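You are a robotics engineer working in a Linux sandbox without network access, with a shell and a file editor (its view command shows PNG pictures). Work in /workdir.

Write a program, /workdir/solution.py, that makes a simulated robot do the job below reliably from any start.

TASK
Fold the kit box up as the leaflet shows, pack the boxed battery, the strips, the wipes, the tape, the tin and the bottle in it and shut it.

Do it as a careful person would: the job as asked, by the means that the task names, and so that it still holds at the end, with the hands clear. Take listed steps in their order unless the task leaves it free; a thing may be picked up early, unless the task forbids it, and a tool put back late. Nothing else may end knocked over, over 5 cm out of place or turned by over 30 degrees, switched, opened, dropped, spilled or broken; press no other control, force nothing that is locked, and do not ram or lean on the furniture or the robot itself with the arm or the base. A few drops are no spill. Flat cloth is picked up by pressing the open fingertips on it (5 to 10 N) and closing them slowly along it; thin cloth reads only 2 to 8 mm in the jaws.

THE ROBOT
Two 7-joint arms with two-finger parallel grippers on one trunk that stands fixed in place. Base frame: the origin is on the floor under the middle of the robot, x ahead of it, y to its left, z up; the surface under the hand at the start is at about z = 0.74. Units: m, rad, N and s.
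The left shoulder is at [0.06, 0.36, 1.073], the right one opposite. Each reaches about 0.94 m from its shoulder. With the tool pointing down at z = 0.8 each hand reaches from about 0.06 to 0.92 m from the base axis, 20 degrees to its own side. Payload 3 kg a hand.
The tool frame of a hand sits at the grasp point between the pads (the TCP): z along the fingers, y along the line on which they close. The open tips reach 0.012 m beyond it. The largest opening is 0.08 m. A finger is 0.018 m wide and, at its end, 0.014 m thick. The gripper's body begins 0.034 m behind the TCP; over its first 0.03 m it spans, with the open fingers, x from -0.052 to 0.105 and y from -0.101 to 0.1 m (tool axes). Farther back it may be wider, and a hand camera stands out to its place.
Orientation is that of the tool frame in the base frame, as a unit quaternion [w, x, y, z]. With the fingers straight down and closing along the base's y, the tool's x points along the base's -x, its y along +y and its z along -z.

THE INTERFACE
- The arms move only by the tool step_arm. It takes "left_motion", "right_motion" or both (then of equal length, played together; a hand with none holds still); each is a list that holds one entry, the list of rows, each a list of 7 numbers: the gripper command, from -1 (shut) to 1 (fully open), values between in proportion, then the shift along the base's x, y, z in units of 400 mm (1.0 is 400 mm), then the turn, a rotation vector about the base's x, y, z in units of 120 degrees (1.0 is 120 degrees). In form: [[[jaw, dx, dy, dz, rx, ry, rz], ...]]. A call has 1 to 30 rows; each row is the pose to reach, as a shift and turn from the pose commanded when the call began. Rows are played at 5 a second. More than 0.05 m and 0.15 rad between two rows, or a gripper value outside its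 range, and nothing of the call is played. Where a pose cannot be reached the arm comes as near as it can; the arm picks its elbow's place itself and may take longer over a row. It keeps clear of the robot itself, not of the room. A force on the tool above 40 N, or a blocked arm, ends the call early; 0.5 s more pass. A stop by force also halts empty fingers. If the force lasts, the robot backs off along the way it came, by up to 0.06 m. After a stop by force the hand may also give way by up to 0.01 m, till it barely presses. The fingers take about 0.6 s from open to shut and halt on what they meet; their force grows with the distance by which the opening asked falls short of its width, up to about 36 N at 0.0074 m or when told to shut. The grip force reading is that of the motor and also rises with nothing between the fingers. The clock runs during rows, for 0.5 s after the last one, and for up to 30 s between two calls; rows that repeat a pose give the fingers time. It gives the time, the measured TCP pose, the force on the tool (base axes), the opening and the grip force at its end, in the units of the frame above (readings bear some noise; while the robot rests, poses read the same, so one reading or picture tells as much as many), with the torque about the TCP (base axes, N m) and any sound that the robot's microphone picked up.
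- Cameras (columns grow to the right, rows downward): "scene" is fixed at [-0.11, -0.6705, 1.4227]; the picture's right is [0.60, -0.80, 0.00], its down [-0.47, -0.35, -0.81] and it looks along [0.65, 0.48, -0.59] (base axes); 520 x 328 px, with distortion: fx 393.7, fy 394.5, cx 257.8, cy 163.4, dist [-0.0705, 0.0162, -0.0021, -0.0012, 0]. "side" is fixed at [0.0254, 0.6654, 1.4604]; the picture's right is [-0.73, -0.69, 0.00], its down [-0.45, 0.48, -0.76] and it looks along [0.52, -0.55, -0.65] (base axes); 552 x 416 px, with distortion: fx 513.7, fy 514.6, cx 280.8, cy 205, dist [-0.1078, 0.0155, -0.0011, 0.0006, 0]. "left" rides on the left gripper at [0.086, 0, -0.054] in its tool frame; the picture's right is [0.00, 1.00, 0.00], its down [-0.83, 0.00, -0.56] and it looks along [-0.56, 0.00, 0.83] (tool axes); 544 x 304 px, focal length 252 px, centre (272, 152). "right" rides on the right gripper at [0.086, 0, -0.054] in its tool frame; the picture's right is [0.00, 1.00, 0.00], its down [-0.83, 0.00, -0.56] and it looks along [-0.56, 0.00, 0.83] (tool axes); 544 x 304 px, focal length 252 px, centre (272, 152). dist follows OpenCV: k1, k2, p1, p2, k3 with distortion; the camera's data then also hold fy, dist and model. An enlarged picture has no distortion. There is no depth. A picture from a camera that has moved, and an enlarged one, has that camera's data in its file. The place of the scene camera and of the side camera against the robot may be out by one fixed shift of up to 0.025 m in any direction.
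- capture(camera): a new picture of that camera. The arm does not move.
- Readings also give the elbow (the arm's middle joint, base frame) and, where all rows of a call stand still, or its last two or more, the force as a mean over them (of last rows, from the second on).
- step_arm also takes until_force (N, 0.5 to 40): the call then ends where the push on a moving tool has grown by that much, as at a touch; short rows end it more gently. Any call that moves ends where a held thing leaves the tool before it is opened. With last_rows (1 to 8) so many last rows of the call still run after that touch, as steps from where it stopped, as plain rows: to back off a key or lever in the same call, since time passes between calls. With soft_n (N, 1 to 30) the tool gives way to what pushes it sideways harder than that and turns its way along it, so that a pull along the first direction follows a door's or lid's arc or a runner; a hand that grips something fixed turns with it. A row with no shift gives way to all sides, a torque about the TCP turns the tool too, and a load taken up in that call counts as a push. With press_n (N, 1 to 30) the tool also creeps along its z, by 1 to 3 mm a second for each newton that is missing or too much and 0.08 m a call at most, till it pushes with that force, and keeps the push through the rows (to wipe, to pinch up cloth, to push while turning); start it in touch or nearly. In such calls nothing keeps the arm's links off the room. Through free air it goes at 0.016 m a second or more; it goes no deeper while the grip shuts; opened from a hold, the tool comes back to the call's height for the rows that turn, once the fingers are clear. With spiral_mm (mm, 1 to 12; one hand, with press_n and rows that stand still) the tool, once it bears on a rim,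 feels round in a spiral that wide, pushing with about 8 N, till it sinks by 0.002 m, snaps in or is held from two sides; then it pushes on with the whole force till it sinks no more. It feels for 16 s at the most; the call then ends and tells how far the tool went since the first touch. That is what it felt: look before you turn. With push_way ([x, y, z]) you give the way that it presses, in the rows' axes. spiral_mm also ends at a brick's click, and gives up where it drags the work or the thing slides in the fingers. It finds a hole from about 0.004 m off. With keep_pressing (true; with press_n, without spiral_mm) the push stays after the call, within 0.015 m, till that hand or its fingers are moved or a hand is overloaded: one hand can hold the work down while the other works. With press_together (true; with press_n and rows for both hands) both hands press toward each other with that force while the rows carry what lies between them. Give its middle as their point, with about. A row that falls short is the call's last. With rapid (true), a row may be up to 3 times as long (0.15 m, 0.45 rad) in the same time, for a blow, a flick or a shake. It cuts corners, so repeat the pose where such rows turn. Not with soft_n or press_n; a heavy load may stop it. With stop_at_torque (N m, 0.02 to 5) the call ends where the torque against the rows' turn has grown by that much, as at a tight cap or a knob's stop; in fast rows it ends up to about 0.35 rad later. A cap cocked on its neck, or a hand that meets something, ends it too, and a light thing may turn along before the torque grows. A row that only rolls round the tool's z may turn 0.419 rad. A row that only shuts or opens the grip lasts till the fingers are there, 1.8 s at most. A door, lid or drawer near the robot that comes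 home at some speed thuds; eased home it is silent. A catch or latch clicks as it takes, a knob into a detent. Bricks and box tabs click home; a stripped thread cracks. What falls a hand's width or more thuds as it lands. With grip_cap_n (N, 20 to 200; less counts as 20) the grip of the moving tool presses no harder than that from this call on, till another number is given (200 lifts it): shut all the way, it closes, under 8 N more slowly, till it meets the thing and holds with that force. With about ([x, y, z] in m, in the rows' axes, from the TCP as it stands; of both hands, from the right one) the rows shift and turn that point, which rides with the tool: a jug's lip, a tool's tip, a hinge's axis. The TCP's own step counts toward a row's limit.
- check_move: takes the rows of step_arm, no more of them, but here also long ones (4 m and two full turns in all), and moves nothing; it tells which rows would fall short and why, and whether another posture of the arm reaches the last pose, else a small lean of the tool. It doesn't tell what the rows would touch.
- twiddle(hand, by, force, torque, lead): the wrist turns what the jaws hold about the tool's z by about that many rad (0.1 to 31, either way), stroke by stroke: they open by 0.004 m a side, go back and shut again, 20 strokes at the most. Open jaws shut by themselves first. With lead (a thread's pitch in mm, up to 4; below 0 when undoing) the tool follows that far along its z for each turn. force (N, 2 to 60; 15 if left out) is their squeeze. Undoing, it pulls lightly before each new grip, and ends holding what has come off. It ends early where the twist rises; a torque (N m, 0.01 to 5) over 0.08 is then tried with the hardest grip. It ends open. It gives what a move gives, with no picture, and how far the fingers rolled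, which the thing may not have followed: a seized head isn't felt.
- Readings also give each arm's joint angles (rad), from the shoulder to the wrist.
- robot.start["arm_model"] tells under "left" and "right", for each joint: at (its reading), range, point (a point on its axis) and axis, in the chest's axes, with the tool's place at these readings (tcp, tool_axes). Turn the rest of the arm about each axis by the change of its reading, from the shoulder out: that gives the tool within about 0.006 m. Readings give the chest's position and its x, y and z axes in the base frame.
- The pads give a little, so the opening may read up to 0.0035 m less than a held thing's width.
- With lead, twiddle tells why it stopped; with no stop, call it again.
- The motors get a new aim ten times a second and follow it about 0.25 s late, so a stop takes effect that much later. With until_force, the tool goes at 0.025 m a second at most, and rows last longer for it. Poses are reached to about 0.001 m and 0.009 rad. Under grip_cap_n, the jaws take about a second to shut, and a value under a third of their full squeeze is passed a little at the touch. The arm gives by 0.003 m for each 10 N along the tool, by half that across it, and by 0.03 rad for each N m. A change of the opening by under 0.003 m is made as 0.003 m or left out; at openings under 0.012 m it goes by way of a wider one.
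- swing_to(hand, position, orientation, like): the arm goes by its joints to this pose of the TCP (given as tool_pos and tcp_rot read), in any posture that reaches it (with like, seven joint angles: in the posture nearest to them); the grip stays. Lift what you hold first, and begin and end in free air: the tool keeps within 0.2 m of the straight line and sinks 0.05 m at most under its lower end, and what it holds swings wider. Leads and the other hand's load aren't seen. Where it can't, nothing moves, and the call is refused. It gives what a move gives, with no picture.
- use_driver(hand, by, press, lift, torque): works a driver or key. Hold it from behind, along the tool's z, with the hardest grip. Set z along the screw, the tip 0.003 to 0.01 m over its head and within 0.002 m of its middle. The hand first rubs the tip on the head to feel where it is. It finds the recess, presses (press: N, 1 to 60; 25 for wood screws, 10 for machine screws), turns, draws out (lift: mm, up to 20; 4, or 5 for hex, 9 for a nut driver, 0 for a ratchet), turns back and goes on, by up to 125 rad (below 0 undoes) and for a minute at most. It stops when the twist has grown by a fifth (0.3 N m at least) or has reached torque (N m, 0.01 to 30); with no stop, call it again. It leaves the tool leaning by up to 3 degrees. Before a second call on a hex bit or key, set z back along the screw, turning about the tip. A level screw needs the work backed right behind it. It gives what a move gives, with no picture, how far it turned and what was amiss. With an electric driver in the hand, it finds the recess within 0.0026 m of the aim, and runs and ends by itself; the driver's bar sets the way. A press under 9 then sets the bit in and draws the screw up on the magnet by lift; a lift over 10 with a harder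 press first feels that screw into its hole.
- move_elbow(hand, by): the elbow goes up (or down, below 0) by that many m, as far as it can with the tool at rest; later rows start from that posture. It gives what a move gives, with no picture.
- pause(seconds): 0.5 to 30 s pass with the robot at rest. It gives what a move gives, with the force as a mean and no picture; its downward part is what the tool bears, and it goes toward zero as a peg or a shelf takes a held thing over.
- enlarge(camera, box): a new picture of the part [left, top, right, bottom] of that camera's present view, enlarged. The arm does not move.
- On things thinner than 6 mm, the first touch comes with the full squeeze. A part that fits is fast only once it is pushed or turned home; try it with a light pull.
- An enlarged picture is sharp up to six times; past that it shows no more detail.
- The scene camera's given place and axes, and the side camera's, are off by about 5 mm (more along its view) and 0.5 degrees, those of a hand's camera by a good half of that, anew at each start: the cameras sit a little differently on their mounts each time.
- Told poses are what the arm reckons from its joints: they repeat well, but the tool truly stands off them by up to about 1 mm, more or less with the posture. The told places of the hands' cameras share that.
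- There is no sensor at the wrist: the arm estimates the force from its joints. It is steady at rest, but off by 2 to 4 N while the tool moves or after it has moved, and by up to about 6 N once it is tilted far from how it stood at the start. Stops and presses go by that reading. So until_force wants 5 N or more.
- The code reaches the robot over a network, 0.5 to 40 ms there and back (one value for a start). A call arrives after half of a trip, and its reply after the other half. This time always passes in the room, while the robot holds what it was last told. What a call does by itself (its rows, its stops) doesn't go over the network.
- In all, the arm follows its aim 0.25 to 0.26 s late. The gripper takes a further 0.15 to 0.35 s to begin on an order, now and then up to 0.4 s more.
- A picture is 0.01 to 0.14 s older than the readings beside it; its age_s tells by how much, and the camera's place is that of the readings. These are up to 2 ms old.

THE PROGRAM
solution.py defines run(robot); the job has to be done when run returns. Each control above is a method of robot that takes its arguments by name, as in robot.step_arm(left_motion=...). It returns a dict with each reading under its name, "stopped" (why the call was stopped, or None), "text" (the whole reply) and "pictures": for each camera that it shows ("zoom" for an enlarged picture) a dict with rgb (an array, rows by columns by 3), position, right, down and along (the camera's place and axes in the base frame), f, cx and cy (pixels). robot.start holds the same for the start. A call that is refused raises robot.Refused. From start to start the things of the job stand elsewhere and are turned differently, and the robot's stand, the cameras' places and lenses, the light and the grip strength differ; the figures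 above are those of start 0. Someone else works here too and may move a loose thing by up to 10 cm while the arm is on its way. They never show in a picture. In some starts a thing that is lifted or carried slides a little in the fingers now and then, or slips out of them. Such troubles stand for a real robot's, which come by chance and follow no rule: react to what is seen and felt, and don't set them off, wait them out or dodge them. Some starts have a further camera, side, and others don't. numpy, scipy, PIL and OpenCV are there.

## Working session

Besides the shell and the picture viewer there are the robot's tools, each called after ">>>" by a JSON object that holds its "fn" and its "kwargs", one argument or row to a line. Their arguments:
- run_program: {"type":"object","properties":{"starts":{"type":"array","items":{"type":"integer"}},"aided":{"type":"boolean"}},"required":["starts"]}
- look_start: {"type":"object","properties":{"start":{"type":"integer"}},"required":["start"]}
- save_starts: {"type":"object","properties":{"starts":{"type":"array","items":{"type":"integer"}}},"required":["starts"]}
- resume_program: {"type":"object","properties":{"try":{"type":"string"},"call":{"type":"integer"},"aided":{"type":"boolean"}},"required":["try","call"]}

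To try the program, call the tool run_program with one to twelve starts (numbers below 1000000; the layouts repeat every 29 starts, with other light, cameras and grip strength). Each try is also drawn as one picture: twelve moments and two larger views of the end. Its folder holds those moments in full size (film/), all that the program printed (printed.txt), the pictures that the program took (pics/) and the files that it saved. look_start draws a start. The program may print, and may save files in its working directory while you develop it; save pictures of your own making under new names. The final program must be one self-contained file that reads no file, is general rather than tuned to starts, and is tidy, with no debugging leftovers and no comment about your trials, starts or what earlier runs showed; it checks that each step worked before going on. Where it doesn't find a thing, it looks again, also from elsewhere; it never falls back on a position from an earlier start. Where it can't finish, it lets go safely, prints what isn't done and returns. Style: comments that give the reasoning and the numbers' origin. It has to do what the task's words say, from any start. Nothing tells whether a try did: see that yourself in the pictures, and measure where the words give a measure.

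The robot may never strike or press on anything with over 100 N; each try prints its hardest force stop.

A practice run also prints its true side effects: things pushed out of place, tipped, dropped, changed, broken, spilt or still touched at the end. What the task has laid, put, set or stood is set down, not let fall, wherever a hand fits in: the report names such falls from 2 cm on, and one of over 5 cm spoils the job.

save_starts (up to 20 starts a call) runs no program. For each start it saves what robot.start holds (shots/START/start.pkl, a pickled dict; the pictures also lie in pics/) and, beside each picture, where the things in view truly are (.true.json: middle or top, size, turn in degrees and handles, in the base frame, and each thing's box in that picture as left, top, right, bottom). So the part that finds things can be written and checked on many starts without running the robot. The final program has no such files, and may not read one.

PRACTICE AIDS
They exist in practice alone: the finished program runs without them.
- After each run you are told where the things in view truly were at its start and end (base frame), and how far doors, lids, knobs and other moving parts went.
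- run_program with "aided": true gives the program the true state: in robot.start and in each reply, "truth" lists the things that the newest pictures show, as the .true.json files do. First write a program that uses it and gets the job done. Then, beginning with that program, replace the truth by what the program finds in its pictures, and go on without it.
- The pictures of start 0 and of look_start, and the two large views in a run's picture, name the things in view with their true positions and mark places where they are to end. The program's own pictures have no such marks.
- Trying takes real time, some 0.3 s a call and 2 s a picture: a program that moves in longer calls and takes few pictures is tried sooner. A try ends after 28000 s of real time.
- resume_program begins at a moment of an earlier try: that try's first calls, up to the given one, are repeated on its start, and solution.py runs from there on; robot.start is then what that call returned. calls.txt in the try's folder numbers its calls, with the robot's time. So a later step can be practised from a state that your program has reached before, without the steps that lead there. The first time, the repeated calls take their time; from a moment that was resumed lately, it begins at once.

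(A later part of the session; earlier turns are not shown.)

```bash
cd /workdir; cat dev/plan.py; sed -n 1,330p dev/job.py
```

```text
def find_clutter(views, box, leaflet, edge, items):
    """Whatever else stands on the table, as columns of points: places where no picture shows the plain top."""
    xs, ys = np.arange(edge[0] + 30, 1000, 12.0), np.arange(-850, 750, 12.0)
    odd = seen = 0
    for view in views:
        free = view.plan(view.free, xs, ys, TABLE) > 0.99
        other = (np.ptp(view.rgb, axis=2) > 0.25 * view.light) | (abs(view.light - 1) > 0.35)
        odd, seen = odd + free * (view.plan(filled(other), xs, ys, TABLE) > 0.5), seen + free
    cells = block(xs, ys, (TABLE,))[((odd == seen) & (seen > 1)).ravel()]
    cells = cells[(leaflet.gap(cells) > 40) & (Floor({}).gap(box.local(cells)) > 25)]
    for name, spot in items.items():
        cells = cells[np.linalg.norm(cells - spot.middle, axis=1) > ITEMS[name][0] * 0.6 + 25]
    return np.vstack([cells + UP * w for w in (20, 70, 130)])


# ---------------------------------------------------------------- making room

# Where the finger comes down beside each panel's free edge (u range, v range).
FINGER_ROOM = {'near side': ((156, 182), (-85, 85)), 'far side': ((-182, -156), (-85, 50)),
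               'near wing': ((143, 176), (238, 286)), 'far wing': ((-169, -143), (192, 292)),
               'front': ((-16, 16), (-240, -194)), 'flap': ((-20, 20), (348, 378))}
# Where each step takes a hand (0: F, 1: B) farthest out and nearest to the leaflet: fingertips and camera's heading.
FAR_WORK = (('far side', 0, (-173, 35, 0), 0), ('far front ear', 0, (-108, -124, 20), -90), ('far back ear', 1, (-108, 124, 20), 90),
            ('near wing', 0, (-82, 140, 0), -90), ('far wing', 1, (-160, 276, 0), 0),
            ('lid', 0, (-60, 40, 10), -90), ('lid', 1, (-60, 40, 10), -90), ('lid', 1, (-40, -26, 10), 0))
# Where they come nearest to the shoulders.
NEAR_WORK = (('near front ear', 0, (108, -124, 0)), ('near wing', 1, (166, 274, 0)), ('lid', 1, (0, 300, 0)))
# With the fingers straight down at the table, the wrist gets about 805 mm from the shoulder's axis.
REACH = 785


class Floor:
    """The part of the table that the box covers with these folds, and that the fingers need at the panels to be folded."""

    def __init__(self, folds=None, to_fold=()):
        free, origin = np.ones((400, 500), np.uint8), Frame(0, 0, 0)
        card = [] if folds is None else [origin.local(s) for s in solids(origin, folds)]
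        for corners in card + [block(*FINGER_ROOM[n], (0,)) for n in to_fold if n in FINGER_ROOM]:
            cv2.fillConvexPoly(free, cv2.convexHull(np.int32(np.round(corners[:, 1::-1] / 2 + 200))), 0)
        self.map = np.minimum(cv2.distanceTransform(free, cv2.DIST_L2, 5), 500) * 2

    def gap(self, local):
        cell = np.clip(np.int32(np.round(local[..., :2] / 2 + 200)), 0, (399, 499))
        return self.map[cell[..., 0], cell[..., 1]]


def item_points(name, spot):
    """Points round the item's top."""
    points = np.vstack(footprints(name, spot.yaw))
    if name not in ROUND:
        points = np.vstack([points * (1 - k) + np.roll(points, shift, 0) * k for k in (0, 0.25, 0.5, 0.75) for shift in (1, 2)])
    return points + spot.middle + UP * ITEMS[name][2] / 2


def box_points(place, folds):
    frames = unfold(place, folds)
    points = [RIMS[name][0] @ R.T + t for name, (R, t) in frames.items()]
    return np.vstack(points + [block(range(-90, 91, 20), range(150, 300, 20), (0,)) @ frames['lid'][0].T + frames['lid'][1]])


def slide_way(start, goal, share):
    """Places (x, y, yaw) on the way from one to the other."""
    return start + (goal - start) * share


def plan_place(box, folds, to_fold, leaflet, edge, span, items, misses):
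    """The best place to work on the box, away from those where the arms fell short, and the items that lie in the way."""
    square, may_move = 0 if box.mirror else 180, 'near side' not in to_fold
    now = np.r_[box.origin[:2], square + wrap(box.yaw - square)]
    places = np.vstack([now, block(np.arange(380, 650, 8), np.arange(-168, 170, 12), square + np.arange(-12, 13, 3)) if may_move else now])
    side = np.array([-1.0 if box.mirror else 1.0, 1])

    def spin(points, yaws):
        c, s = cos(yaws)[:, None], sin(yaws)[:, None]
        return np.stack([c * points[..., 0] - s * points[..., 1], s * points[..., 0] + c * points[..., 1]], -1)

    def placed(local, where=places):
        local = np.array(local, float)
        flat = spin(local[:, :2] * side, where[:, 2]) + where[:, None, :2]
        return np.concatenate([flat, np.broadcast_to(TABLE + local[:, 2:], flat.shape[:2] + (1,))], -1)

    def on_table(local):
        points = placed(local)
        return (points[..., 0] - edge[0] - edge[1] * points[..., 1]).min(1)

    def short(value, needed, wanted):
        # The place that the box has is judged 6 mm more leniently, or it would be moved again and again.
        return 100 * (value + 6 * (np.arange(len(value)) == 0) < needed) + np.maximum(wanted - value, 0) / 12

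    work = [(HANDS[int(k != box.mirror)], p, camera) for name, k, p, camera in FAR_WORK if name in to_fold]
    cost = short(leaflet.gap(placed(np.vstack([hand_corners(p, attitude(camera)) for _, p, camera in work]))).min(1), 10, 25)
    cost += short(on_table([(106, -89, 0), (106, 89, 0), (70, 300, 0)]), 10, 30)
    ends = placed([(0, -195, 0), (0, 340, 0)])[..., 1]
    cost += short(np.minimum(ends - span[0], span[1] - ends).min(1), -60, -20)
    for hand in HANDS:
        wrists = placed([p for mine, p, _ in work if mine == hand])[..., :2]
        cost += 1.5 * short(REACH - np.linalg.norm(wrists - SHOULDERS[hand], axis=2).max(1), 0, 60)
    for name, k, p in NEAR_WORK:
        reach = np.linalg.norm(placed([p])[:, 0, :2] - SHOULDERS[HANDS[int(k != box.mirror)]], axis=1)
        cost += 1.5 * short(reach, 266, 310) * (name in to_fold)
    # Turned too far one way, the arms would meet at the far side; the other way and close to the trunk, at the near wing.
    askew = (places[:, 2] - square) * side[0]
    cost += 100 * (abs(askew - 5) > 11.5) + 30 * (askew > (places[:, 0] - 395) / 8) * ('near wing' in to_fold)
    cost += (askew / 8) ** 2 + ((places[:, 1] * side[0] - 50) / 80) ** 2
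    # Close to its shoulder, B's wrist swings out into F's way to the far side.
    cost += 30 * (np.linalg.norm(places[:, :2] - SHOULDERS[HANDS[not box.mirror]], axis=1) < 510) * ('far side' in to_fold)
    cost += sum(60 * np.exp(-((places[:, :2] - miss[:2]) ** 2).sum(1) / 40 ** 2) for miss in misses)
    cost[0] -= 4 if 'far side' in to_fold else 10
    best = np.argsort(cost)[:1500]
    places, cost = places[best], cost[best]

    # Card that starts nearer than 8 mm to something must only not come any nearer.
    body, room, shares = Floor(folds), Floor(None, to_fold if may_move else to_fold[:1]), np.linspace(0, 1, 9)
    outline = box.local(box_points(box, folds))[::6]
    gaps = np.array([leaflet.gap(placed(outline, slide_way(now, places, k))).min(1) for k in shares])
    cost += 20 * np.maximum(np.minimum(gaps[0] - 1, 8) - gaps, 0).max(0)
    blocked = {}
    for name, spot in items.items():
        def gap(floor, where):
            return floor.gap(spin(item_points(name, spot)[:, :2] - where[:, None, :2], -where[:, 2]) * side).min(1)
        gaps = np.array([gap(body, slide_way(now, places, k)) for k in shares])
        blocked[name] = (gaps.min(0) < np.clip(gaps[0] - 1, 1, 8)) & (best != 0) | (gap(room, places) < 4)
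        cost += 5 * blocked[name]
    k = cost.argmin()
    return Frame(*places[k], box.mirror) if best[k] else box, [name for name in items if blocked[name][k]], cost[k]


# ---------------------------------------------------------------- the job

# Fingertips, attitude and opening of each hand for the first looks. The cameras face three ways, which shows their
# errors on the mounts, and the fingers hide other parts of the table when open than when shut.
SURVEY = (((380, 260, 1140), (180, 12, 0), (380, -300, 1140), (180, 12, 0), 80),
          ((380, 260, 1140), (180, 12, 0), (380, -300, 1140), (180, 12, 0), 0),
          ((520, 170, 1080), (90, 0, 0), (520, -230, 1080), (270, 0, 0), 0),
          ((720, 300, 1090), (20, 15, 200), (720, -350, 1090), (340, 15, 160), 80))
SECOND_LOOK = (((620, 380, 1090), (180, 10, 0), (620, -430, 1090), (180, 10, 0), 80),
               ((480, 420, 1060), (90, 20, 270), (480, -480, 1060), (270, 20, 90), 80),
               ((780, 330, 1090), (90, 10, 270), (780, -380, 1090), (270, 10, 90), 80))
# Where each item goes (u, v, heading of its length): one layer, with 6 mm around it and the fingers as it is set
# down in this order, and clear of where the wings and the flap come in.
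SLOTS = {'battery': (-40, -26, 0), 'strips': (-5, 40, 90), 'wipes': (50, 5, 0),
         'tape': (53, -47, 90), 'tin': (54, 54, 90), 'bottle': (-60, 40, 90)}
# The fingertips take an item 7 mm above its foot, which puts the pads on the middle of its sides.
GRIP_HEIGHT = 7.0
Grasp = collections.namedtuple('Grasp', 'cost hand R width opening plain')


def on_chain(front, top, inner, r):
    """The point on the inner wall's outside that lies r from its crease, with the three creases at these angles."""
    def along(a):
        return np.array([0, -cos(a), sin(a)])
    slope = front + top + inner
    return [0, -89, 1.5] + 50 * along(front) + 7 * along(front + top) + r * along(slope) + 1.5 * along(slope - 90)


class Job:
    """F is the hand at the box's front wall, B the one at its lid. Places are in the box's axes unless said otherwise."""

    def __init__(self, robot):
        self.robot, self.arms = robot, Arms(robot)
        self.mounts = {hand: np.zeros(6) for hand in HANDS}
        self.folds, self.items, self.held, self.dropped, self.done = {}, {}, {}, set(), []
        self.attempt, self.misses, self.holding = 0, [], np.zeros(3)

    # ------------------------------------------------------------ looking

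    def view(self, hand):
        picture = self.robot.capture(camera=hand)['pictures'][hand]
        keep(self, picture, hand)  # DEV
        return View(picture, hand, self.mounts[hand], robot_parts(self.arms.last))

    def look_round(self, stations):
        views = []
        for left, left_attitude, right, right_attitude, opening in stations:
            ways = {}
            for hand, p, angles in (('left', left, left_attitude), ('right', right, right_attitude)):
                q, Q = self.arms.aim[hand]
                # Each new attempt looks from a little elsewhere.
                p = p + heading(100 * self.attempt) * 35 * (self.attempt > 0)
                ways[hand] = [(np.r_[q[:2], max(q[2], 1060)], Q), (p, attitude(*angles), opening)]
            self.arms.go(ways)
            views += [self.view(hand) for hand in HANDS]
        return views

    def survey(self):
        """Finds the blank, and by its known outline the cameras' errors; then the table's edge, the leaflet and the items."""
        views = self.look_round(SURVEY)
        fit = fit_box(views[:4], search_box(views[:4], Frame(500, 0, 0), {}, range(0, 360, 6)), {}, {})
        mounts = {hand: np.zeros(6) for hand in HANDS}
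        fit = fit_box(views, fit.place, {}, {}, mounts, (8, 4, 3, 3))
        log('survey', fit.share, mounts)  # DEV
        if fit.share < 0.85:
            raise Upset('the blank is not seen at one place in all the pictures')
        mirror = abs(wrap(fit.place.yaw)) < 90
        self.mounts, self.box = mounts, Frame(*fit.place.origin[:2], fit.place.yaw, mirror)
        self.F, self.B = HANDS[::-1] if mirror else HANDS
        self.edge, self.leaflet = find_table_edge(views, self.box), find_leaflet(views, self.box)
        if self.leaflet is None:
            raise Upset('the leaflet is not seen')
        self.find_items(views, ITEMS)
        if len(self.items) < len(ITEMS):
            views += self.look_round(SECOND_LOOK)
            self.find_items(views, ITEMS)
        self.clutter = find_clutter(views, self.box, self.leaflet, self.edge, self.items)
        # Between the outermost things that lie on it, there is surely table.
        ys = [spot.middle[1] for spot in self.items.values()] + list(self.box.point([(0, -190, 0), (0, 300, 0)])[:, 1])
        self.span = min(ys) - 10, max(ys) + 10
        log('edge', np.round(self.edge, 2), 'leaflet', self.leaflet.middle.round(), 'clutter', len(self.clutter) // 3, {n: s.middle[:2].round().tolist() for n, s in self.items.items()})  # DEV
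        # A close look tells a camera's shift on its mount from its turn.
        self.arms.go({hand: [(np.array([480.0, y, 1060]), attitude(180))] for hand, y in zip(HANDS, (250, -250))})
        self.hover({self.F: ((40, -110), attitude(0), 0), self.B: ((40, 230), attitude(0), 0)})
        views, mounts = views[:8] + [self.view(hand) for hand in HANDS], dict(mounts)
        fit = fit_box(views, self.box, {}, {}, mounts, (6, 4, 3))
        log('survey', fit.share, mounts)  # DEV
        if fit.share > 0.93:
            self.mounts, self.box = mounts, fit.place

    def find_items(self, views, names, radius=np.inf):
        """Notes where the pictures show these items; answers with those that they don't show."""
        missing = []
        for name in names:
            def possible(p):
                near = name not in self.items or np.linalg.norm(p - self.items[name].middle) < radius
                # Only in the box may a thing lie above the table's level.
                borne = p[2] < TABLE + 12 or (abs(self.box.local(p)[:2] - (0, 90)) < (115, 190)).all()
                return near and borne and self.on_table(self.box.local(p)) > -10 and self.leaflet.gap(p) > 10
            spot = agree(views, name, TABLE + np.arange(0, 70 if name in self.dropped else 1, 5), possible)
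            if spot:
                low = TABLE + ITEMS[name][2] / 2 + CARD * (abs(self.box.local(spot.middle)[:2]) < (106, 89)).all()
                self.items[name] = spot._replace(middle=np.r_[spot.middle[:2], max(spot.middle[2], low)])
            else:
                missing.append(name)
        return missing

    def loose(self):
        return {name: spot for name, spot in self.items.items() if name not in self.done and not self.in_tray(name)}

    def in_tray(self, name):
        return 'back' in self.done and (abs(self.box.local(self.items[name].middle)[:2]) < (106, 89)).all()

    def stand_back(self):
        """Both hands go up to where their cameras, between them, see all of the box."""
        goals, height = {self.F: np.array([100, -110, 260]), self.B: np.array([100, 230, 260])}, self.top() + 40
        tips = {hand: self.tip(hand) for hand in HANDS}
        self.arms.go({hand: [self.box.pose([p[0], p[1], max(p[2], height)], R)] for hand, (p, R) in tips.items()})
        # The hand that stands more in the other's way goes first.
        for hand in sorted(HANDS, key=lambda h: np.linalg.norm((tips[h][0] - goals[other(h)])[:2])):
            self.arms.go({hand: [self.box.pose(goals[hand], attitude(0, 12, 180)) + (0,)]})
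            self.arms.unwind(hand)

    def inspect(self, *guesses):
        """Measures the box's place and folds. Each guess names folds that may have changed, and what they may be now."""
        self.stand_back()
        views, unsure = [self.view(hand) for hand in HANDS], {name for guess in guesses for name in guess}
        slack = {**dict.fromkeys(self.folds, 1.5), **dict.fromkeys(unsure, 30)}
        for far in (False, True):
            fits, place = [], self.box
            for guess in guesses or ({},):
                folds = {**self.folds, **guess}
                for span in (40, 10) if far else ():
                    place = search_box(views, place, folds, place.yaw + np.linspace(-span, span, 17))
                fits.append(fit_box(views, place, folds, slack))
            fit = min(fits, key=lambda f: f.misfit)
            seen(self, 'inspect', fit, views)  # DEV
            if fit.share > 0.8 and fit.unsure < 1.5:
                self.box = fit.place
                self.folds.update({name: fit.folds[name] for name in unsure})
                self.find_items(views, self.loose(), 130)
                return views
        raise Upset('the box is not seen as it should be')

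    def check(self, *hands):
        """A look from where the hands are now, to be sure that the box still lies there, and to the millimetre."""
        views = [self.view(hand) for hand in hands or HANDS]
        fit = fit_box(views, self.box, self.folds, {name: 1 for name in self.folds}, reaches=(12, 6, 4, 3), off=3)
        seen(self, 'check', fit, views)  # DEV
        if fit.share < (0.4 if self.attempt else 0.55):
            raise Upset('the box has moved')
        self.box = fit.place
        return views

    # ------------------------------------------------------------ simple moves

    def tip(self, hand, part=TIP):
        return self.box.unpose(self.arms.aim[hand], part)

    def top(self):
        """The height of the box's highest point, with the walls' 53 mm as the least."""
        return max(53, box_points(self.box, self.folds)[:, 2].max() - TABLE)

    def lift(self, hand, height=90):
        p, R = self.tip(hand)
        self.arms.move(hand, self.box.pose([p[0], p[1], max(p[2], height)], R), free=True)

    def hover(self, goals, height=None):
        """Brings each hand over its goal (place, attitude, opening), by way of a height that clears the box."""
        ways, height = {}, height or self.top() + 37
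        for hand, (p, R, opening) in goals.items():
            q, Q = self.tip(hand)
            ways[hand] = [self.box.pose([q[0], q[1], max(q[2], height)], Q), self.box.pose([p[0], p[1], height], R) + (opening,)]
        self.arms.go(ways)

    def descend(self, hand, p, R, part=TIP):
        """At 90 mm/s, so that meeting something unforeseen ends in a moderate force."""
        self.arms.move(hand, self.box.pose(p, R, part), step=18, free=True)

    def touch(self, hand, p, R, part=TIP, deeper=3.0):
        """Feels down for the card at p and answers with its height. The force reading may jump as a move begins."""
        for _ in range(3):
            through = self.arms.move(hand, self.box.pose(p - UP * deeper, R, part), step=1.5, until_force=7, may_stop=True)
            height = self.box.unpose(self.arms.pose(hand), part)[0][2]
            if through or height < p[2] + 1.5:
                break
        if abs(height - p[2]) > 3:
            raise Upset('the card is not felt where it should be')
        self.arms.aim[hand] = self.box.pose([p[0], p[1], height], R, part)
        return height

    def bear(self, hand):
        """Presses with the holding force and goes on doing so. The arm's give adds a sideways push, which is corrected."""
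        arms = self.arms
        for share in (0, 1, 1):
            p, R = arms.aim[hand]
            # Sideways, the force changes by 2 to 3 N for each mm.
            shift = share * np.clip((arms.force(hand) + self.holding) * [1, 1, 0] / 3, -5, 5)
            arms.press(hand, [(p + shift, R)] * 3, -self.holding[2], [0, 0, -1], keep_pressing=True, may_stop=True)

    def hold_for(self, holder, u, v, R, force, hand, p, Q, opening=0):
        """One hand pins the card to the table with its shut fingers, while the other waits over its work at p."""
        self.hover({holder: ((u, v), R, 0), hand: (p, Q, opening)})
        self.check()
        self.hover({holder: ((u, v), R, 0)})
        spot = np.array([u, v, CARD + (block((-9, 9), (-13, 13), (0,)) @ R[2]).max()])
        self.descend(holder, spot + UP * 5, R)
        self.touch(holder, spot, R)
        # The table's friction alone would not bear the work's push, so the holder also pushes toward the other hand.
        toward = heading(90 * round(bearing(np.array(p[:2]) - (u, v)) / 90))
        self.holding = force * (self.box.axes @ toward / 5 - UP)
        self.bear(holder)
        show(self, 'holding', holder)  # DEV
        self.check(hand)

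    # ------------------------------------------------------------ folding

    def meet_edge(self, hand, holder, edge, out, R, part, push):
        """Sets the side of the shut fingers against a flat panel's edge, hard enough to lift it by friction."""
        arms, at, o = self.arms, self.box.pose, heading(out)
        # The arm's height is unsure by 1 mm and the card is 3 mm thick, so its top is felt first, where table bears it.
        overhang = self.on_table(edge) < -15
        gauge = edge - o * (-12 if overhang else 9 + np.clip(4 - self.on_table(edge), 0, 20))
        # The hand goes across low down, where its wrist passes under the other arm.
        p, Q = self.tip(hand, part)
        arms.go({hand: [at([p[0], p[1], 30], Q, part), at(gauge + UP * 30, R, part)]})
        self.descend(hand, gauge + UP * 7, R, part)
        top = 0 if overhang else self.touch(hand, gauge + UP * CARD, R, part)
        arms.move(hand, at(gauge + UP * (top + 3), R, part), at(edge + o * 5 + UP * (top + 3), R, part), step=8)
        arms.move(hand, *[at(edge + o * 5 + UP * (top - d), R, part) for d in (0, 1, 1.6, 2.2)], may_stop=True)
        show(self, f'down {top:.1f}', hand)  # DEV
        if arms.force(holder)[2] < -0.5 * self.holding[2]:
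            self.bear(holder)
        arms.move(hand, at(edge - o * 0.5 + UP * (top - 2.2), R, part), step=2, may_stop=True)
        # The press overshoots by a share of what is missing, so it is built up in steps.
        for force in np.linspace(8, push, 2 + (push > 15)):
            arms.press(hand, [arms.aim[hand]] * 4, force, self.box.way(-o))
        show(self, 'preload', hand, holder)  # DEV
        return top - 2.2

    def on_table(self, p):
        x, y, _ = self.box.point(p)
        return x - self.edge[0] - self.edge[1] * y

    def fold_panel(self, name, hand, holder, crease, aside, length, camera, angle, lean=0):
        """Lifts a flat panel by its edge and pushes it over to `angle`; held there for 6 s, it stays at 0.6 of that.

        The hard pushes go through `crease`, in line with the holder, or they would spin the box. The last part is
        done `aside` from there, where the two hands can pass each other.
        """
        arms, at, out = self.arms, self.box.pose, PANELS[name][2]
        crease, o, R, way = np.r_[crease, 0.0], heading(out), attitude(camera), self.box.way(-heading(out))
        part, now = TIP + np.array([9, 13, 0]) * np.round(R.T @ -o), self.folds.get(name, 0)

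        def rise(p, a, start):
            return at(p + UP * length * (sin(a) - sin(start)) - o * length * (cos(start) - cos(a)), R, part)

        if now < 9:
            # The crease takes up to 6.5 N at the edge, and friction gives half of the push. That carries the edge to
            # 32 degrees, from where it springs back to 12 mm above the table: enough for the finger's side.
            push = 22 if name == 'flap' else 16 if name == 'near wing' else 20
            low = self.meet_edge(hand, holder, crease + o * length, out, R, part, push)
            p = self.tip(hand, part)[0]
            arms.press(hand, [rise(p, a, 0) for a in [*np.arange(1, 10, 1.25), *range(10, 33, 2)] + [32] * 6], push, way)
            show(self, 'lifted', hand)  # DEV
            q = self.box.unpose(arms.pose(hand), part)[0]
            give = (q - crease) @ o - np.sqrt(max(length ** 2 - (q[2] - low) ** 2, 0))
            if abs(give) > 14:
                raise Upset(f'the {name} did not come up')
            crease, now = crease + o * (give + 1), 12
            clear = crease + o * (length + 7) + UP * (q[2] + 8)
            arms.move(hand, at(q + o * 3 + UP * 8, R, part), at(clear, R, part), at(clear + aside, R, part), step=20, free=True)
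        else:
            self.hover({hand: (crease + aside + o * (length * cos(min(now, 85)) + 22), R, 0)}, 60)
        crease = crease + aside
        p = crease + o * (length * cos(min(now, 85)) + 3.5) + UP * max(2.5, length * sin(now) - 12)
        arms.move(hand, at(p + o * 3, R, part), at(p, R, part), step=15, may_stop=True)
        if now < 50:
            arms.press(hand, [rise(p, a, now) for a in [now] * 5 + [*np.arange(now + 2, 61, 3)]], 10, way)
        show(self, '58', hand)  # DEV
        # Up to the vertical the edge rests on the finger's side; beyond it the finger's corner bears 12 mm from the edge.
        r = length - 12
        arc = [at(crease + o * (length * cos(a) + 1.5) + UP * (length * sin(a) - 11.5), R, part) for a in (68, 76, 84) if a > now - 4]
        over = [at(crease + o * (r * cos(a) + 1.5 * sin(a)) + UP * (1.5 + r * sin(a) - 1.5 * cos(a)),
                   attitude(camera, lean * min(1, (a - 92) / 40), out), part) for a in np.linspace(92, angle, int((angle - 92) / 8) + 1)]
        arms.move(hand, *arc, *over)
        show(self, 'folded', hand)  # DEV
        arms.pause(6)
        arms.move(hand, *over[-2::-2], at(crease + o * 20 + UP * r, R, part), free=True)
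        self.folds[name] = 0.58 * angle

    def measure(self, name):
        """A panel that stands upright shows little of its outline and may read too high: it never rests beyond the forecast."""
        forecast = self.folds.get(name, 0)
        # Pushed far over, a side bends its ears back against the flat front and back walls.
        ears = [ear for ear, panel in PANELS.items() if panel[0] == name]
        self.inspect(*[{name: a, **dict.fromkeys(ears, -10 * (a > 70))} for a in (forecast, 45, 15, 0)])
        if forecast > 70:
            self.folds[name] = min(self.folds[name], forecast)

    def expect(self, name, least):
        self.measure(name)
        if self.folds[name] < least:
            raise Upset(f'the {name} stands at {self.folds[name]:.0f} degrees')

    def fold_side(self, name):
        """A side has to rest upright: if it leans out, its ears stand too high for the inner wall to pass over them."""
        s = 1 if 'near' in name else -1
        # The near side is folded by the hand that it points to, so that the arms don't cross.
        t = -1 if s > 0 and (self.box.axes[1, 0] > 0) ^ (self.F == 'left') ^ (len(self.misses) % 2 == 1) else 1
        hand, holder = (self.F, self.B)[::t]
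        if self.folds.get(name, 0) < 72:
            R = attitude(0, 25, 155 * t) if s > 0 else attitude(0, 19, 90)
            self.hold_for(holder, -40 * s, 47 * t, R, 27, hand, (s * 166, -70 * t), attitude(0))
            self.fold_panel(name, hand, holder, (s * 106.5, 34 * t), np.array([0, -104 * t, 0]), 50, 0, 155, 15)
            self.expect(name, 72)

    def fold_ear(self, name):
        """Pinches an ear and turns it about its crease: a finger's push would bend the side instead."""
        su, sv = 1 if 'near' in name else -1, 1 if 'back' in name else -1
        arms, (hand, holder) = self.arms, (self.B, self.F)[::sv]
        tilt, start = turn([0, 1, 0], su * 3), max(self.folds.get(name, 0), -8)

        def grip(a, height=31, facing=None):
            spin = tilt @ turn(UP, su * sv * a)
            return [su * 106.5, sv * 85.7, 1.5] + spin @ [0, sv * 38, height], spin @ (R if facing is None else facing)

        def sweep(angles):
```

```bash
cd /workdir; sed -n 330,680p dev/job.py
```

```text
        def sweep(angles):
            arms.move(hand, *[self.box.pose(*grip(a)) for a in angles])

        def rolled(facing):
            rolls = [wrist_roll(hand, self.box.pose(*grip(a, facing=facing))) for a in (77, start, 77, 154)]
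            return abs(np.unwrap(np.radians(rolls))).max()

        # Of the two ways to face the ear, the wrist has room for the whole turn in one.
        R = min(attitude(90), attitude(-90), key=rolled)
        if arms.force(holder)[2] > 12 and self.tip(holder)[0][2] < 12:
            self.hover({hand: (*grip(start), 40)}, 75)
            self.check(hand)
        else:
            self.hold_for(holder, 0, -170 if sv > 0 else 215, attitude(0, 10, -90 * sv), 25, hand, *grip(start), 40)
        self.descend(hand, *grip(start))
        arms.move(hand, opening=0, grip_cap_n=20)
        show(self, 'pinched', hand)  # DEV
        if not 1.2 < arms.opening(hand) < 6:
            raise Upset(f'the {name} is not between the fingers')
        try:
            sweep(np.arange(start + 7, 154, 7.5).tolist() + [154])
        finally:
            spin = tilt.T @ self.box.unpose(arms.pose(hand))[1] @ R.T
            self.folds[name] = max(start, 0.58 * ((su * sv * bearing(spin[:, 0]) + 90) % 360 - 90))
        arms.pause(6)
        pinched = arms.opening(hand) > 1.2
        sweep(np.linspace(154, 90, 9)[1:])
        arms.move(hand, opening=30)
        arms.move(hand, self.box.pose(*grip(90, 80)), free=True)
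        show(self, 'ear released', hand)  # DEV
        if not pinched:
            self.folds[name] = start
            raise Upset(f'the {name} slipped from the fingers')

    def raise_front(self):
        """Front wall, wall top and inner wall lie as one chain. Lifted by its end and held, it stays 25 mm up."""
        arms, hand, R, part = self.arms, self.F, attitude(0), TIP - [0, 13, 0]
        self.hold_for(self.B, 0, 28, attitude(0, 15, 90), 24, hand, (0, -200), R)
        at = self.box.pose
        self.meet_edge(hand, self.B, np.array([0, -194.3, 0]), -90, R, part, 12)
        # A steady push would buckle the 105 mm chain. Bowed by a few mm, it keeps up 10 N by its own spring.
        p = self.tip(hand, part)[0]
        arms.move(hand, *[at(p + [0, 105 - np.sqrt(105 ** 2 - h * h) + np.interp(h, (3, 40, 73), (0, 3, 5)), h], R, part)
                          for h in [1, 2, 3, 4, 6, 8, *range(10, 74, 3)]])
        show(self, 'lifted', hand)  # DEV
        arms.pause(3)
        p = self.tip(hand, part)[0]
        arms.move(hand, at(p + [0, -4, 8], R, part), at([0, -235, p[2] + 8], R, part), step=20, free=True, may_stop=True)

    def roll_front(self):
        """Pushes the front wall up, then the wall top and the inner wall over the ears and down into the tray."""
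        arms, hand, rest = self.arms, self.F, self.chain()
        start = sum(rest)

        def pushing(slope, inward=0):
            """The leading finger on the inner wall's outside, when that has turned by `slope` in all."""
            # The crease with the longest lever gives first: the front wall until the ears stop it, then the wall top.
            load = np.clip((slope - start) / 26, 0, 1)
            top, inner = rest[1] + 11 * load, rest[2] + np.interp(slope, (110, 150), (8, 14)) * load
            # The front wall bends the ears in. Sliding toward the crease, the finger's friction eases that, and beyond
            # 150 degrees it draws the wall back, so that the ears spring out from under the inner wall.
            front = min(slope - top - inner, np.interp(slope, (150, 172), (92, 86)))
            top = min(slope - front - inner, max(79, top))
            p = on_chain(front, top, slope - front - top, np.interp(slope, (92, 150), (42, 34)) if slope > 90 else 48.3)
            if slope <= 90:
                p += [0, inward * np.interp(slope, (start + 15, max(start + 16, 80)), (1, 0)), -np.interp(slope, (30, 70, 90), (14, 12, 6.3))]
                p[2] = max(p[2], 2.5)
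            # The hand leans in, so that the finger keeps its lever when the inner wall comes down on the ears.
            lean, opening = np.interp(slope, (135, 173, 208, 222), (0, 25, 42, 45)), np.interp(slope, (98, 125), (0, 50))
            return self.box.pose(p, attitude(0, lean, 90), TIP - [0, opening / 2 + 13, 0]) + (opening,)

        def straddling(inner, outer, w, lean=0):
            return self.box.pose([0, inner, w], attitude(0, lean, 90), TIP - [0, (inner - outer) / 2, 0]) + (inner - outer,)

        p, R = self.box.unpose(pushing(start)[:2])
        p += 12 * np.array([0, -sin(max(start, 90)), -cos(max(start, 90))])
        self.hold_for(self.B, 0, 260, attitude(0, 12, 90), 15, hand, p, R, pushing(start)[2])
        self.descend(hand, p, R)
        inward = 0
        if start < 60:
            # Friction has to carry the end until the push turns the wall by itself.
            arms.move(hand, pushing(start, -2), step=4)
            arms.press(hand, [arms.aim[hand]] * 5, 7, self.box.way([0, 1, 0]))
            inward = np.clip((arms.aim[hand][0] - pushing(start)[0]) @ self.box.axes[:, 1], -6, 8)
            show(self, f'engaged {inward:.1f}', hand)  # DEV
        slopes = [*np.arange(start, 90, 4), *np.arange(max(start, 94), 222, 4), 222]
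        for k in (70, 90, 110, 130, 150):  # DEV
            if [1 for slope in slopes if k - (70 if k == 70 else 20) < slope <= k]:  # DEV
                arms.move(hand, *[pushing(slope, inward) for slope in slopes if k - (70 if k == 70 else 20) < slope <= k], step=8, twist=3)  # DEV
                show(self, f'roll {k}', hand)  # DEV
        #F arms.move(hand, *[pushing(slope, inward) for slope in slopes if slope <= 150], step=8, twist=3)
        # From here on the push goes down into the table, and the leaning hand needs the holder's room.
        p, R = self.tip(self.B)
        arms.move(self.B, self.box.pose(p + UP * 30, R), self.box.pose(p + [0, 90, 90], R), free=True)
        for k in (168, 186, 204, 222):  # DEV
            arms.move(hand, *[pushing(slope, inward) for slope in slopes if k - 18 < slope <= k], step=8, twist=3)  # DEV
            show(self, f'roll {k}', hand)  # DEV
        #F arms.move(hand, *[pushing(slope) for slope in slopes if slope > 150], step=8, twist=3)
        # The hand rights itself, one finger inside the inner wall and one outside the front wall.
        arms.move(hand, *[straddling(*state) for state in ((-64, -114, 37, 28), (-61, -106, 33, 12), (-60, -94, 29), (-60, -92, 22),
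                                                           (-58, -92, 12), (-66, -92, 12))], step=2.5, twist=2.5)
        show(self, 'rolled', hand)  # DEV

    def latch_front(self):
        """With both walls pinched, the palm presses the wall top down and rocks; eased, the two tabs click into their slots."""
        arms, at, hand, R, down = self.arms, self.box.pose, self.F, attitude(0), [0, 0, -1]
        for rock in (2, 2.5, 3, 3):
            # The tabs drag on the floor for the last 20 degrees. Each time the inner finger rises, its friction eases them.
            for _ in range(3):
                arms.move(hand, *[at([0, -85.7, 12], attitude(0, 4 * a, 90)) for a in (1, 1, -1, -1) * 2 + (0, 0)],
                          opening=8.3, step=4, grip_cap_n=200, may_stop=True)
                show(self, 'squeezing', hand)  # DEV
                if arms.opening(hand) < 12:
                    break
            arms.move(hand, at([0, -85.7, -1], R), step=1.5, may_stop=True)
            show(self, 'down', hand)  # DEV
            arms.press(hand, [at([0, -85.7, -1], attitude(0, rock * a, 90)) for a in (1, 1, -1, -1) * 3 + (0, 0)], 30, down, may_stop=True)
            show(self, 'rocked', hand)  # DEV
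            arms.press(hand, [arms.aim[hand]] * 8, 30, down, opening=12, may_stop=True)
            show(self, 'eased', hand)  # DEV
            arms.move(hand, at([0, -85.7, 12], R), step=4, may_stop=True)
            if arms.clicks >= 2:
                break
        arms.move(hand, opening=70)
        self.lift(hand)

    def chain(self):
        return [self.folds.get(name, 0) for name in ('front', 'top', 'inner')]

    def fold_front(self):
        """Only tabs that are in their slots keep the front wall upright."""
        # At the first lift the edge lies at the very fingertip and often slips off; it then rests 5 mm up, and the second holds.
        for _ in range(2):
            if on_chain(*self.chain(), 48.3)[2] < 10.5:
                self.raise_front()
                self.inspect(*GUESSES['front'][-2:], dict(front=0, top=0, inner=0))
        if on_chain(*self.chain(), 48.3)[2] < 8:
            raise Upset('the front wall did not come up')
        if self.chain()[0] < 84:
            self.arms.clicks = 0
            self.roll_front()
        else:
            self.hover({self.F: ((0, -81), attitude(0), 45)})
            self.descend(self.F, [0, -81, 12], attitude(0))
        self.latch_front()
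        # The wall top bears on the ears, which draws the sides upright.
        self.folds.update({name: 89 for name in self.folds if 'side' in name and self.arms.clicks})
        self.inspect(*GUESSES['front'])
        if self.arms.clicks < 2 or self.folds['front'] < 84:
            raise Upset('the tabs are not in their slots')
        self.folds.update(GUESSES['front'][0])

    def fold_flap(self):
        """The flap is left short of square, so that it bears on the inner wall: its friction keeps the lid shut."""
        if self.folds.get('flap', 0) < 70:
            self.hold_for(self.F, 0, 195, attitude(-90, 25, -90), 27, self.B, (0, 350), attitude(90))
            self.fold_panel('flap', self.B, self.F, (0, 307), np.zeros(3), 41, 90, 132)
            self.expect('flap', 70)

    def fold_wing(self, name):
        """The wings are left beyond square, so that they pass inside the side walls."""
        if self.folds.get(name, 0) >= 89:
            return
        if 'near' in name:
            self.hold_for(self.F, -82, 224, attitude(-90, 22, -90), 27, self.B, (156, 248), attitude(90))
            self.fold_panel(name, self.B, self.F, (102, 248), np.array([0, 26, 0]), 41.5, 90, 165)
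        else:
            # With the hands' bodies along v, they stay clear of the leaflet.
            self.hold_for(self.F, 78, 224, attitude(-90, 22, -90), 27, self.B, (-153, 276), attitude(0))
            self.fold_panel(name, self.B, self.F, (-102, 248), np.array([0, 26, 0]), 41.5, 0, 165, 20)
        self.expect(name, 89)

    def on_lid(self, back, lid, r, R, edge):
        """The finger's point `edge` on the lid's outside, r from its crease; the lid's end rests on its side while it is low."""
        def along(a):
            return np.array([0, cos(a), sin(a)])
        slope, low = back + lid, back + lid < 90
        p = [0, 89, 1.5] + 50 * along(back) + (168 if low else r) * along(slope) + 1.5 * along(slope - 90)
        return self.box.pose(p, R, TIP + edge - UP * np.interp(slope, (10, 25), (9, 16)) * low)

    def tuck_back_ears(self):
        """An ear that rests short of square overhangs the back wall's crease and jams it. One finger gets it farther than a pinch."""
        for su in (1, -1):
            def behind(a, off=0, w=30):
                p = [su * 106.5, 85.7, w] + turn(UP, su * a) @ [su * (1.5 + off), 42, 0]
                return self.box.pose(p, attitude(90, np.interp(a, (90, 140), (0, 14)), 90), TIP + [-9, 13 * su, 0])

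            p, R = self.box.unpose(behind(88, 8))
            self.hover({self.B: (p, R, 0)})
            self.descend(self.B, p, R)
            angles = np.linspace(88, 158, 10)
            self.arms.move(self.B, *[behind(a) for a in angles])
            show(self, 'tucked ear', self.B, self.F)  # DEV
            self.arms.pause(6)
            self.arms.move(self.B, *[behind(a) for a in angles[-2::-2]], behind(88, 4), behind(88, 4, 70))
            show(self, 'left ear', self.B, self.F)  # DEV
        self.folds.update({'near back ear': 95, 'far back ear': 95})

    def fold_back(self):
        """Raises the back wall against the ears. The lid's weight takes it down to about 30 degrees again."""
        arms, F, B, flap = self.arms, self.F, self.B, self.folds['flap']

        def grip(a):
            return ([0, 89, 1.5] + turn([1, 0, 0], a) @ [0, 218 + 20 * cos(flap), 20 * sin(flap)],
                    turn([1, 0, 0], flap - 90 + min(a, 52)) @ attitude(0))

        def lifting(slope):
            lid = np.interp(slope, (10, 35, 88, 102), (0, 8, 8, 12))
            return self.on_lid(slope - lid, lid, 152, attitude(90, np.interp(slope, (10, 25, 90), (33, 43, 0)), 90), [-9, 0, 0])

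        # The empty tray would tip, so F holds it by the front wall.
        start = self.folds.get('back', 0) + self.folds.get('lid', 0)
        self.hover({F: ((0, -85.7), attitude(0), 40), B: ((50, 160), attitude(0), 0)})
        self.check()
        self.descend(F, [0, -85.7, 30], attitude(0))
        arms.move(F, opening=0, grip_cap_n=20)
        if self.folds['far back ear'] < 95 and start < 20:
            self.tuck_back_ears()
        if start < 14:
            self.hover({B: (*grip(start), 40)})
            self.descend(B, *grip(start))
            arms.move(B, opening=0, grip_cap_n=20)
            show(self, 'pinched', B, F)  # DEV
            if arms.opening(B) < 1.2:
                raise Upset('the flap is not between the fingers')
            arms.move(B, *[self.box.pose(*grip(a)) for a in np.linspace(start, 63, 21)[1:]])
            arms.pause(6)
            arms.move(B, *[self.box.pose(*grip(a)) for a in range(60, 23, -3)])
            arms.move(B, opening=50)
            p, R = self.tip(B)
            arms.move(B, self.box.pose(p - R[:, 2] * 45, R))
            show(self, 'clear', B)  # DEV
        # The finger has to begin under the lid's end: higher up it would push on the flap and buckle the lid.
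        start = max(10, start - 8)
        p, R = self.box.unpose(lifting(start))
        self.hover({B: (p + [0, 30, 0], R, 0)}, 160)
        self.descend(B, p + [0, 30, 0], R)
        show(self, 'under', B)  # DEV
        arms.move(B, *[lifting(slope) for slope in np.linspace(start, 88, 9)], lifting(102), step=10)
        show(self, 'up', B)  # DEV
        arms.pause(2)
        arms.move(B, *[lifting(slope) for slope in (88, 75, 60, 48)], step=20)
        p, R = self.tip(B)
        arms.move(B, self.box.pose(p + [0, 40, 0], R))
        arms.move(F, opening=50)
        self.folds.update(back=30, lid=3)
        self.inspect(*GUESSES['back'])
        # A back wall that jams halfway rests near 14 degrees, and the lid's crease has given instead.
        if self.folds['back'] + self.folds['lid'] * (self.attempt > 1) < 20:
            raise Upset('the back wall did not come up')

    # ------------------------------------------------------------ making room

    def make_room(self):
        """Slides the box to where the hands reach it and clear the leaflet; items that lie in the way go aside first."""
        to_fold = [name for name in STEPS if name not in self.done]
        for _ in range(6):
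            goal, blocked, cost = plan_place(self.box, self.folds, to_fold, self.leaflet, self.edge, self.span, self.loose(), self.misses)
            if to_fold[0] == 'back':
                raised = {**self.folds, 'back': 33}
                blocked += [name for name, spot in self.loose().items() if self.choose_grasp(name, spot, raised).cost > 50]
            log('plan', goal.origin[:2].round(), round(goal.yaw), blocked, round(cost, 1))  # DEV
            if blocked:
                self.put_aside(blocked[0], goal)
            elif goal is not self.box:
                self.slide(goal)
            else:
                return
            self.inspect()

    def slide(self, goal):
        """Pressing on the blank doesn't drag it, so it is led by the near side wall."""
        arms, hand, R = self.arms, self.B, turn([0, 1, 0], 6) @ attitude(90)
        # The grip is level with the middle of the weight. Once the lid is raised, it also has to clear that and the items.
        p = np.array([109, -15, 32] if 'back' in self.done else [109, 50, 22])
        self.park(self.F)
        self.hover({hand: (p, R, 50)})
        self.check()
        self.descend(hand, p, R)
        arms.move(hand, opening=0, grip_cap_n=30)
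        show(self, 'pinched', hand)  # DEV
        if not 1.2 < arms.opening(hand) < 12:
            raise Upset('the side wall is not between the fingers')
        now = np.r_[self.box.origin[:2], goal.yaw + wrap(self.box.yaw - goal.yaw)]
        places = [Frame(*slide_way(now, np.r_[goal.origin[:2], goal.yaw], k), goal.mirror) for k in np.linspace(0, 1, 7)]
        try:
            arms.move(hand, *[place.pose(p + UP, R) for place in places], step=6, twist=2, carrying=True)
        finally:
            self.box = min(places, key=lambda place: np.linalg.norm(place.pose(p, R)[0] - arms.pose(hand)[0]))
        show(self, 'slid', hand)  # DEV
        arms.move(hand, opening=40)

    # ------------------------------------------------------------ carrying (base frame)

    def obstacles(self, but, folds=None):
        others = [item_points(name, spot) for name, spot in self.items.items() if name != but]
        return np.vstack([box_points(self.box, folds or self.folds), self.clutter, *others])

    def choose_grasp(self, name, spot, folds=None):
        """The plainest grip that the arm reaches and that keeps the hand off the box, the leaflet and the other things."""
        length, width, height, _ = ITEMS[name]
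        p = spot.middle + UP * (GRIP_HEIGHT - height / 2)
        hand = min(HANDS, key=lambda h: np.linalg.norm(p[:2] - SHOULDERS[h]))
        points = self.obstacles(name, folds)
        points = points[np.linalg.norm((points - p)[:, :2], axis=1) < 260]
        # A carton that is gripped askew turns into line as the fingers shut.
        sides = [(a, width, 0) for a in range(0, 360, 15) if name in ROUND]
        sides += [(spot.yaw + a + skew, width, skew) for a in (0, 180) for skew in (0, 16, -16) if name not in ROUND]
        sides += [(spot.yaw + a, length, 0) for a in (90, 270) if name in ('wipes', 'strips')]
        grasps = []
        for (camera, across, skew), lean, spare in itertools.product(sides, (0, 15, -15, 28, -28), (22, 10)):
            R, opening = attitude(camera, lean, camera), min(across + spare + abs(skew) / 2, 80)
            tcp = p + UP * 9 * abs(sin(lean)) - R @ TIP
            cost = abs(wrap(camera - 180)) / 120 + 3 * (lean != 0) + abs(lean) / 15 + 4 * (across != width) + 5 * (skew != 0) + (spare < 20)
            cost += 60 * (abs(wrist_roll(hand, (tcp, R))) > 160)
            reach, least = stretch(hand, (tcp, R))
            cost += 60 * (not least - 35 < reach < REACH + 5) + max(0, reach - REACH + 20, least - reach) / 4
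            if cost < min((g.cost for g in grasps), default=np.inf):
                blocks = hand_blocks(opening)
                gap = min(gap_to(points, (tcp, R), blocks[:4]) + 3, gap_to(points, (tcp, R), blocks[4:]) - 3,
                          self.leaflet.gap(hand_corners(tcp + R @ TIP, R)).min() - 5)
                grasps.append(Grasp(cost + 100 * (gap < 3) + max(0, 14 - gap) / 4, hand, R, across, opening, lean == 0 and across == width))
        return min(grasps, key=lambda g: g.cost)

    def travel(self, hand, p, R, opening=None):
        """Brings the fingertips to p, everywhere as low as is clear: what slips then doesn't fall far."""
        arms, name, (q, Q) = self.arms, self.held.get(hand), self.arms.aim[hand]
        q, points, opening = q + Q @ TIP, self.obstacles(name), arms.jaw[hand] if opening is None else opening
        blocks = np.vstack([hand_blocks(arms.opening(hand) if name else 80)] + [(-55, 55, -36, 36, 22)] * bool(name))
        corners, line = np.array([q, p]), self.box.local(np.linspace(q, p, 30))
        if name and self.folds.get('back', 0) > 10 and (abs(line[:, :2] - (0, 200)) < (130, 80)).all(1).any():
            # Down the middle of the raised lid, a thing that slips slides between the ears into the tray.
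            corners = np.array([q, *[self.box.point([0, np.clip(v, 100, 300), 0]) for v in line[[0, -1], 1]], p])
        gone = np.r_[0, np.cumsum(np.linalg.norm(np.diff(corners[:, :2], axis=0), axis=1) + 1e-6)]
        turns = [Q] + [row[1] for row in arms.route(hand, [(p - R @ TIP, R)], step=25 * np.linalg.norm(p - q) / gone[-1] + 1)]
        tips = np.column_stack([np.interp(np.linspace(0, gone[-1], len(turns)), gone, along) for along in corners.T])
        for tip, T in zip(tips, turns):
            for tip[2] in TABLE + np.arange(45 if name else 70, 330, 8):
                if gap_to(points, (tip - T @ TIP, T), blocks) > 8 and self.leaflet.gap(hand_corners(tip, T)).min() > 8:
                    break
        # Each row also clears what its neighbours have to, and the way rises and falls by 30 mm a row at most.
        tips[[0, -1], 2] = np.maximum(tips[[0, -1], 2], (q[2] - 30, p[2]))
        apart = abs(np.subtract.outer(*[np.arange(len(tips))] * 2))
        tips[:, 2] = (tips[:, 2] - 30 * np.maximum(apart - 1, 0)).max(1)
        arms.go({hand: [(tip - T @ TIP, T, opening) for tip, T in zip([*tips, p], [*turns, R])]}, carrying=bool(name))

    def park(self, hand):
        """Out of the other hand's way, with the tray in view."""
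        p, R = self.tip(hand)
        goal = np.array([max(380, self.box.origin[0] - 100), SHOULDERS[hand][1] + 40 * np.sign(SHOULDERS[hand][1]), TABLE + 290])
        if np.linalg.norm(self.arms.aim[hand][0] - goal) > 30:
```

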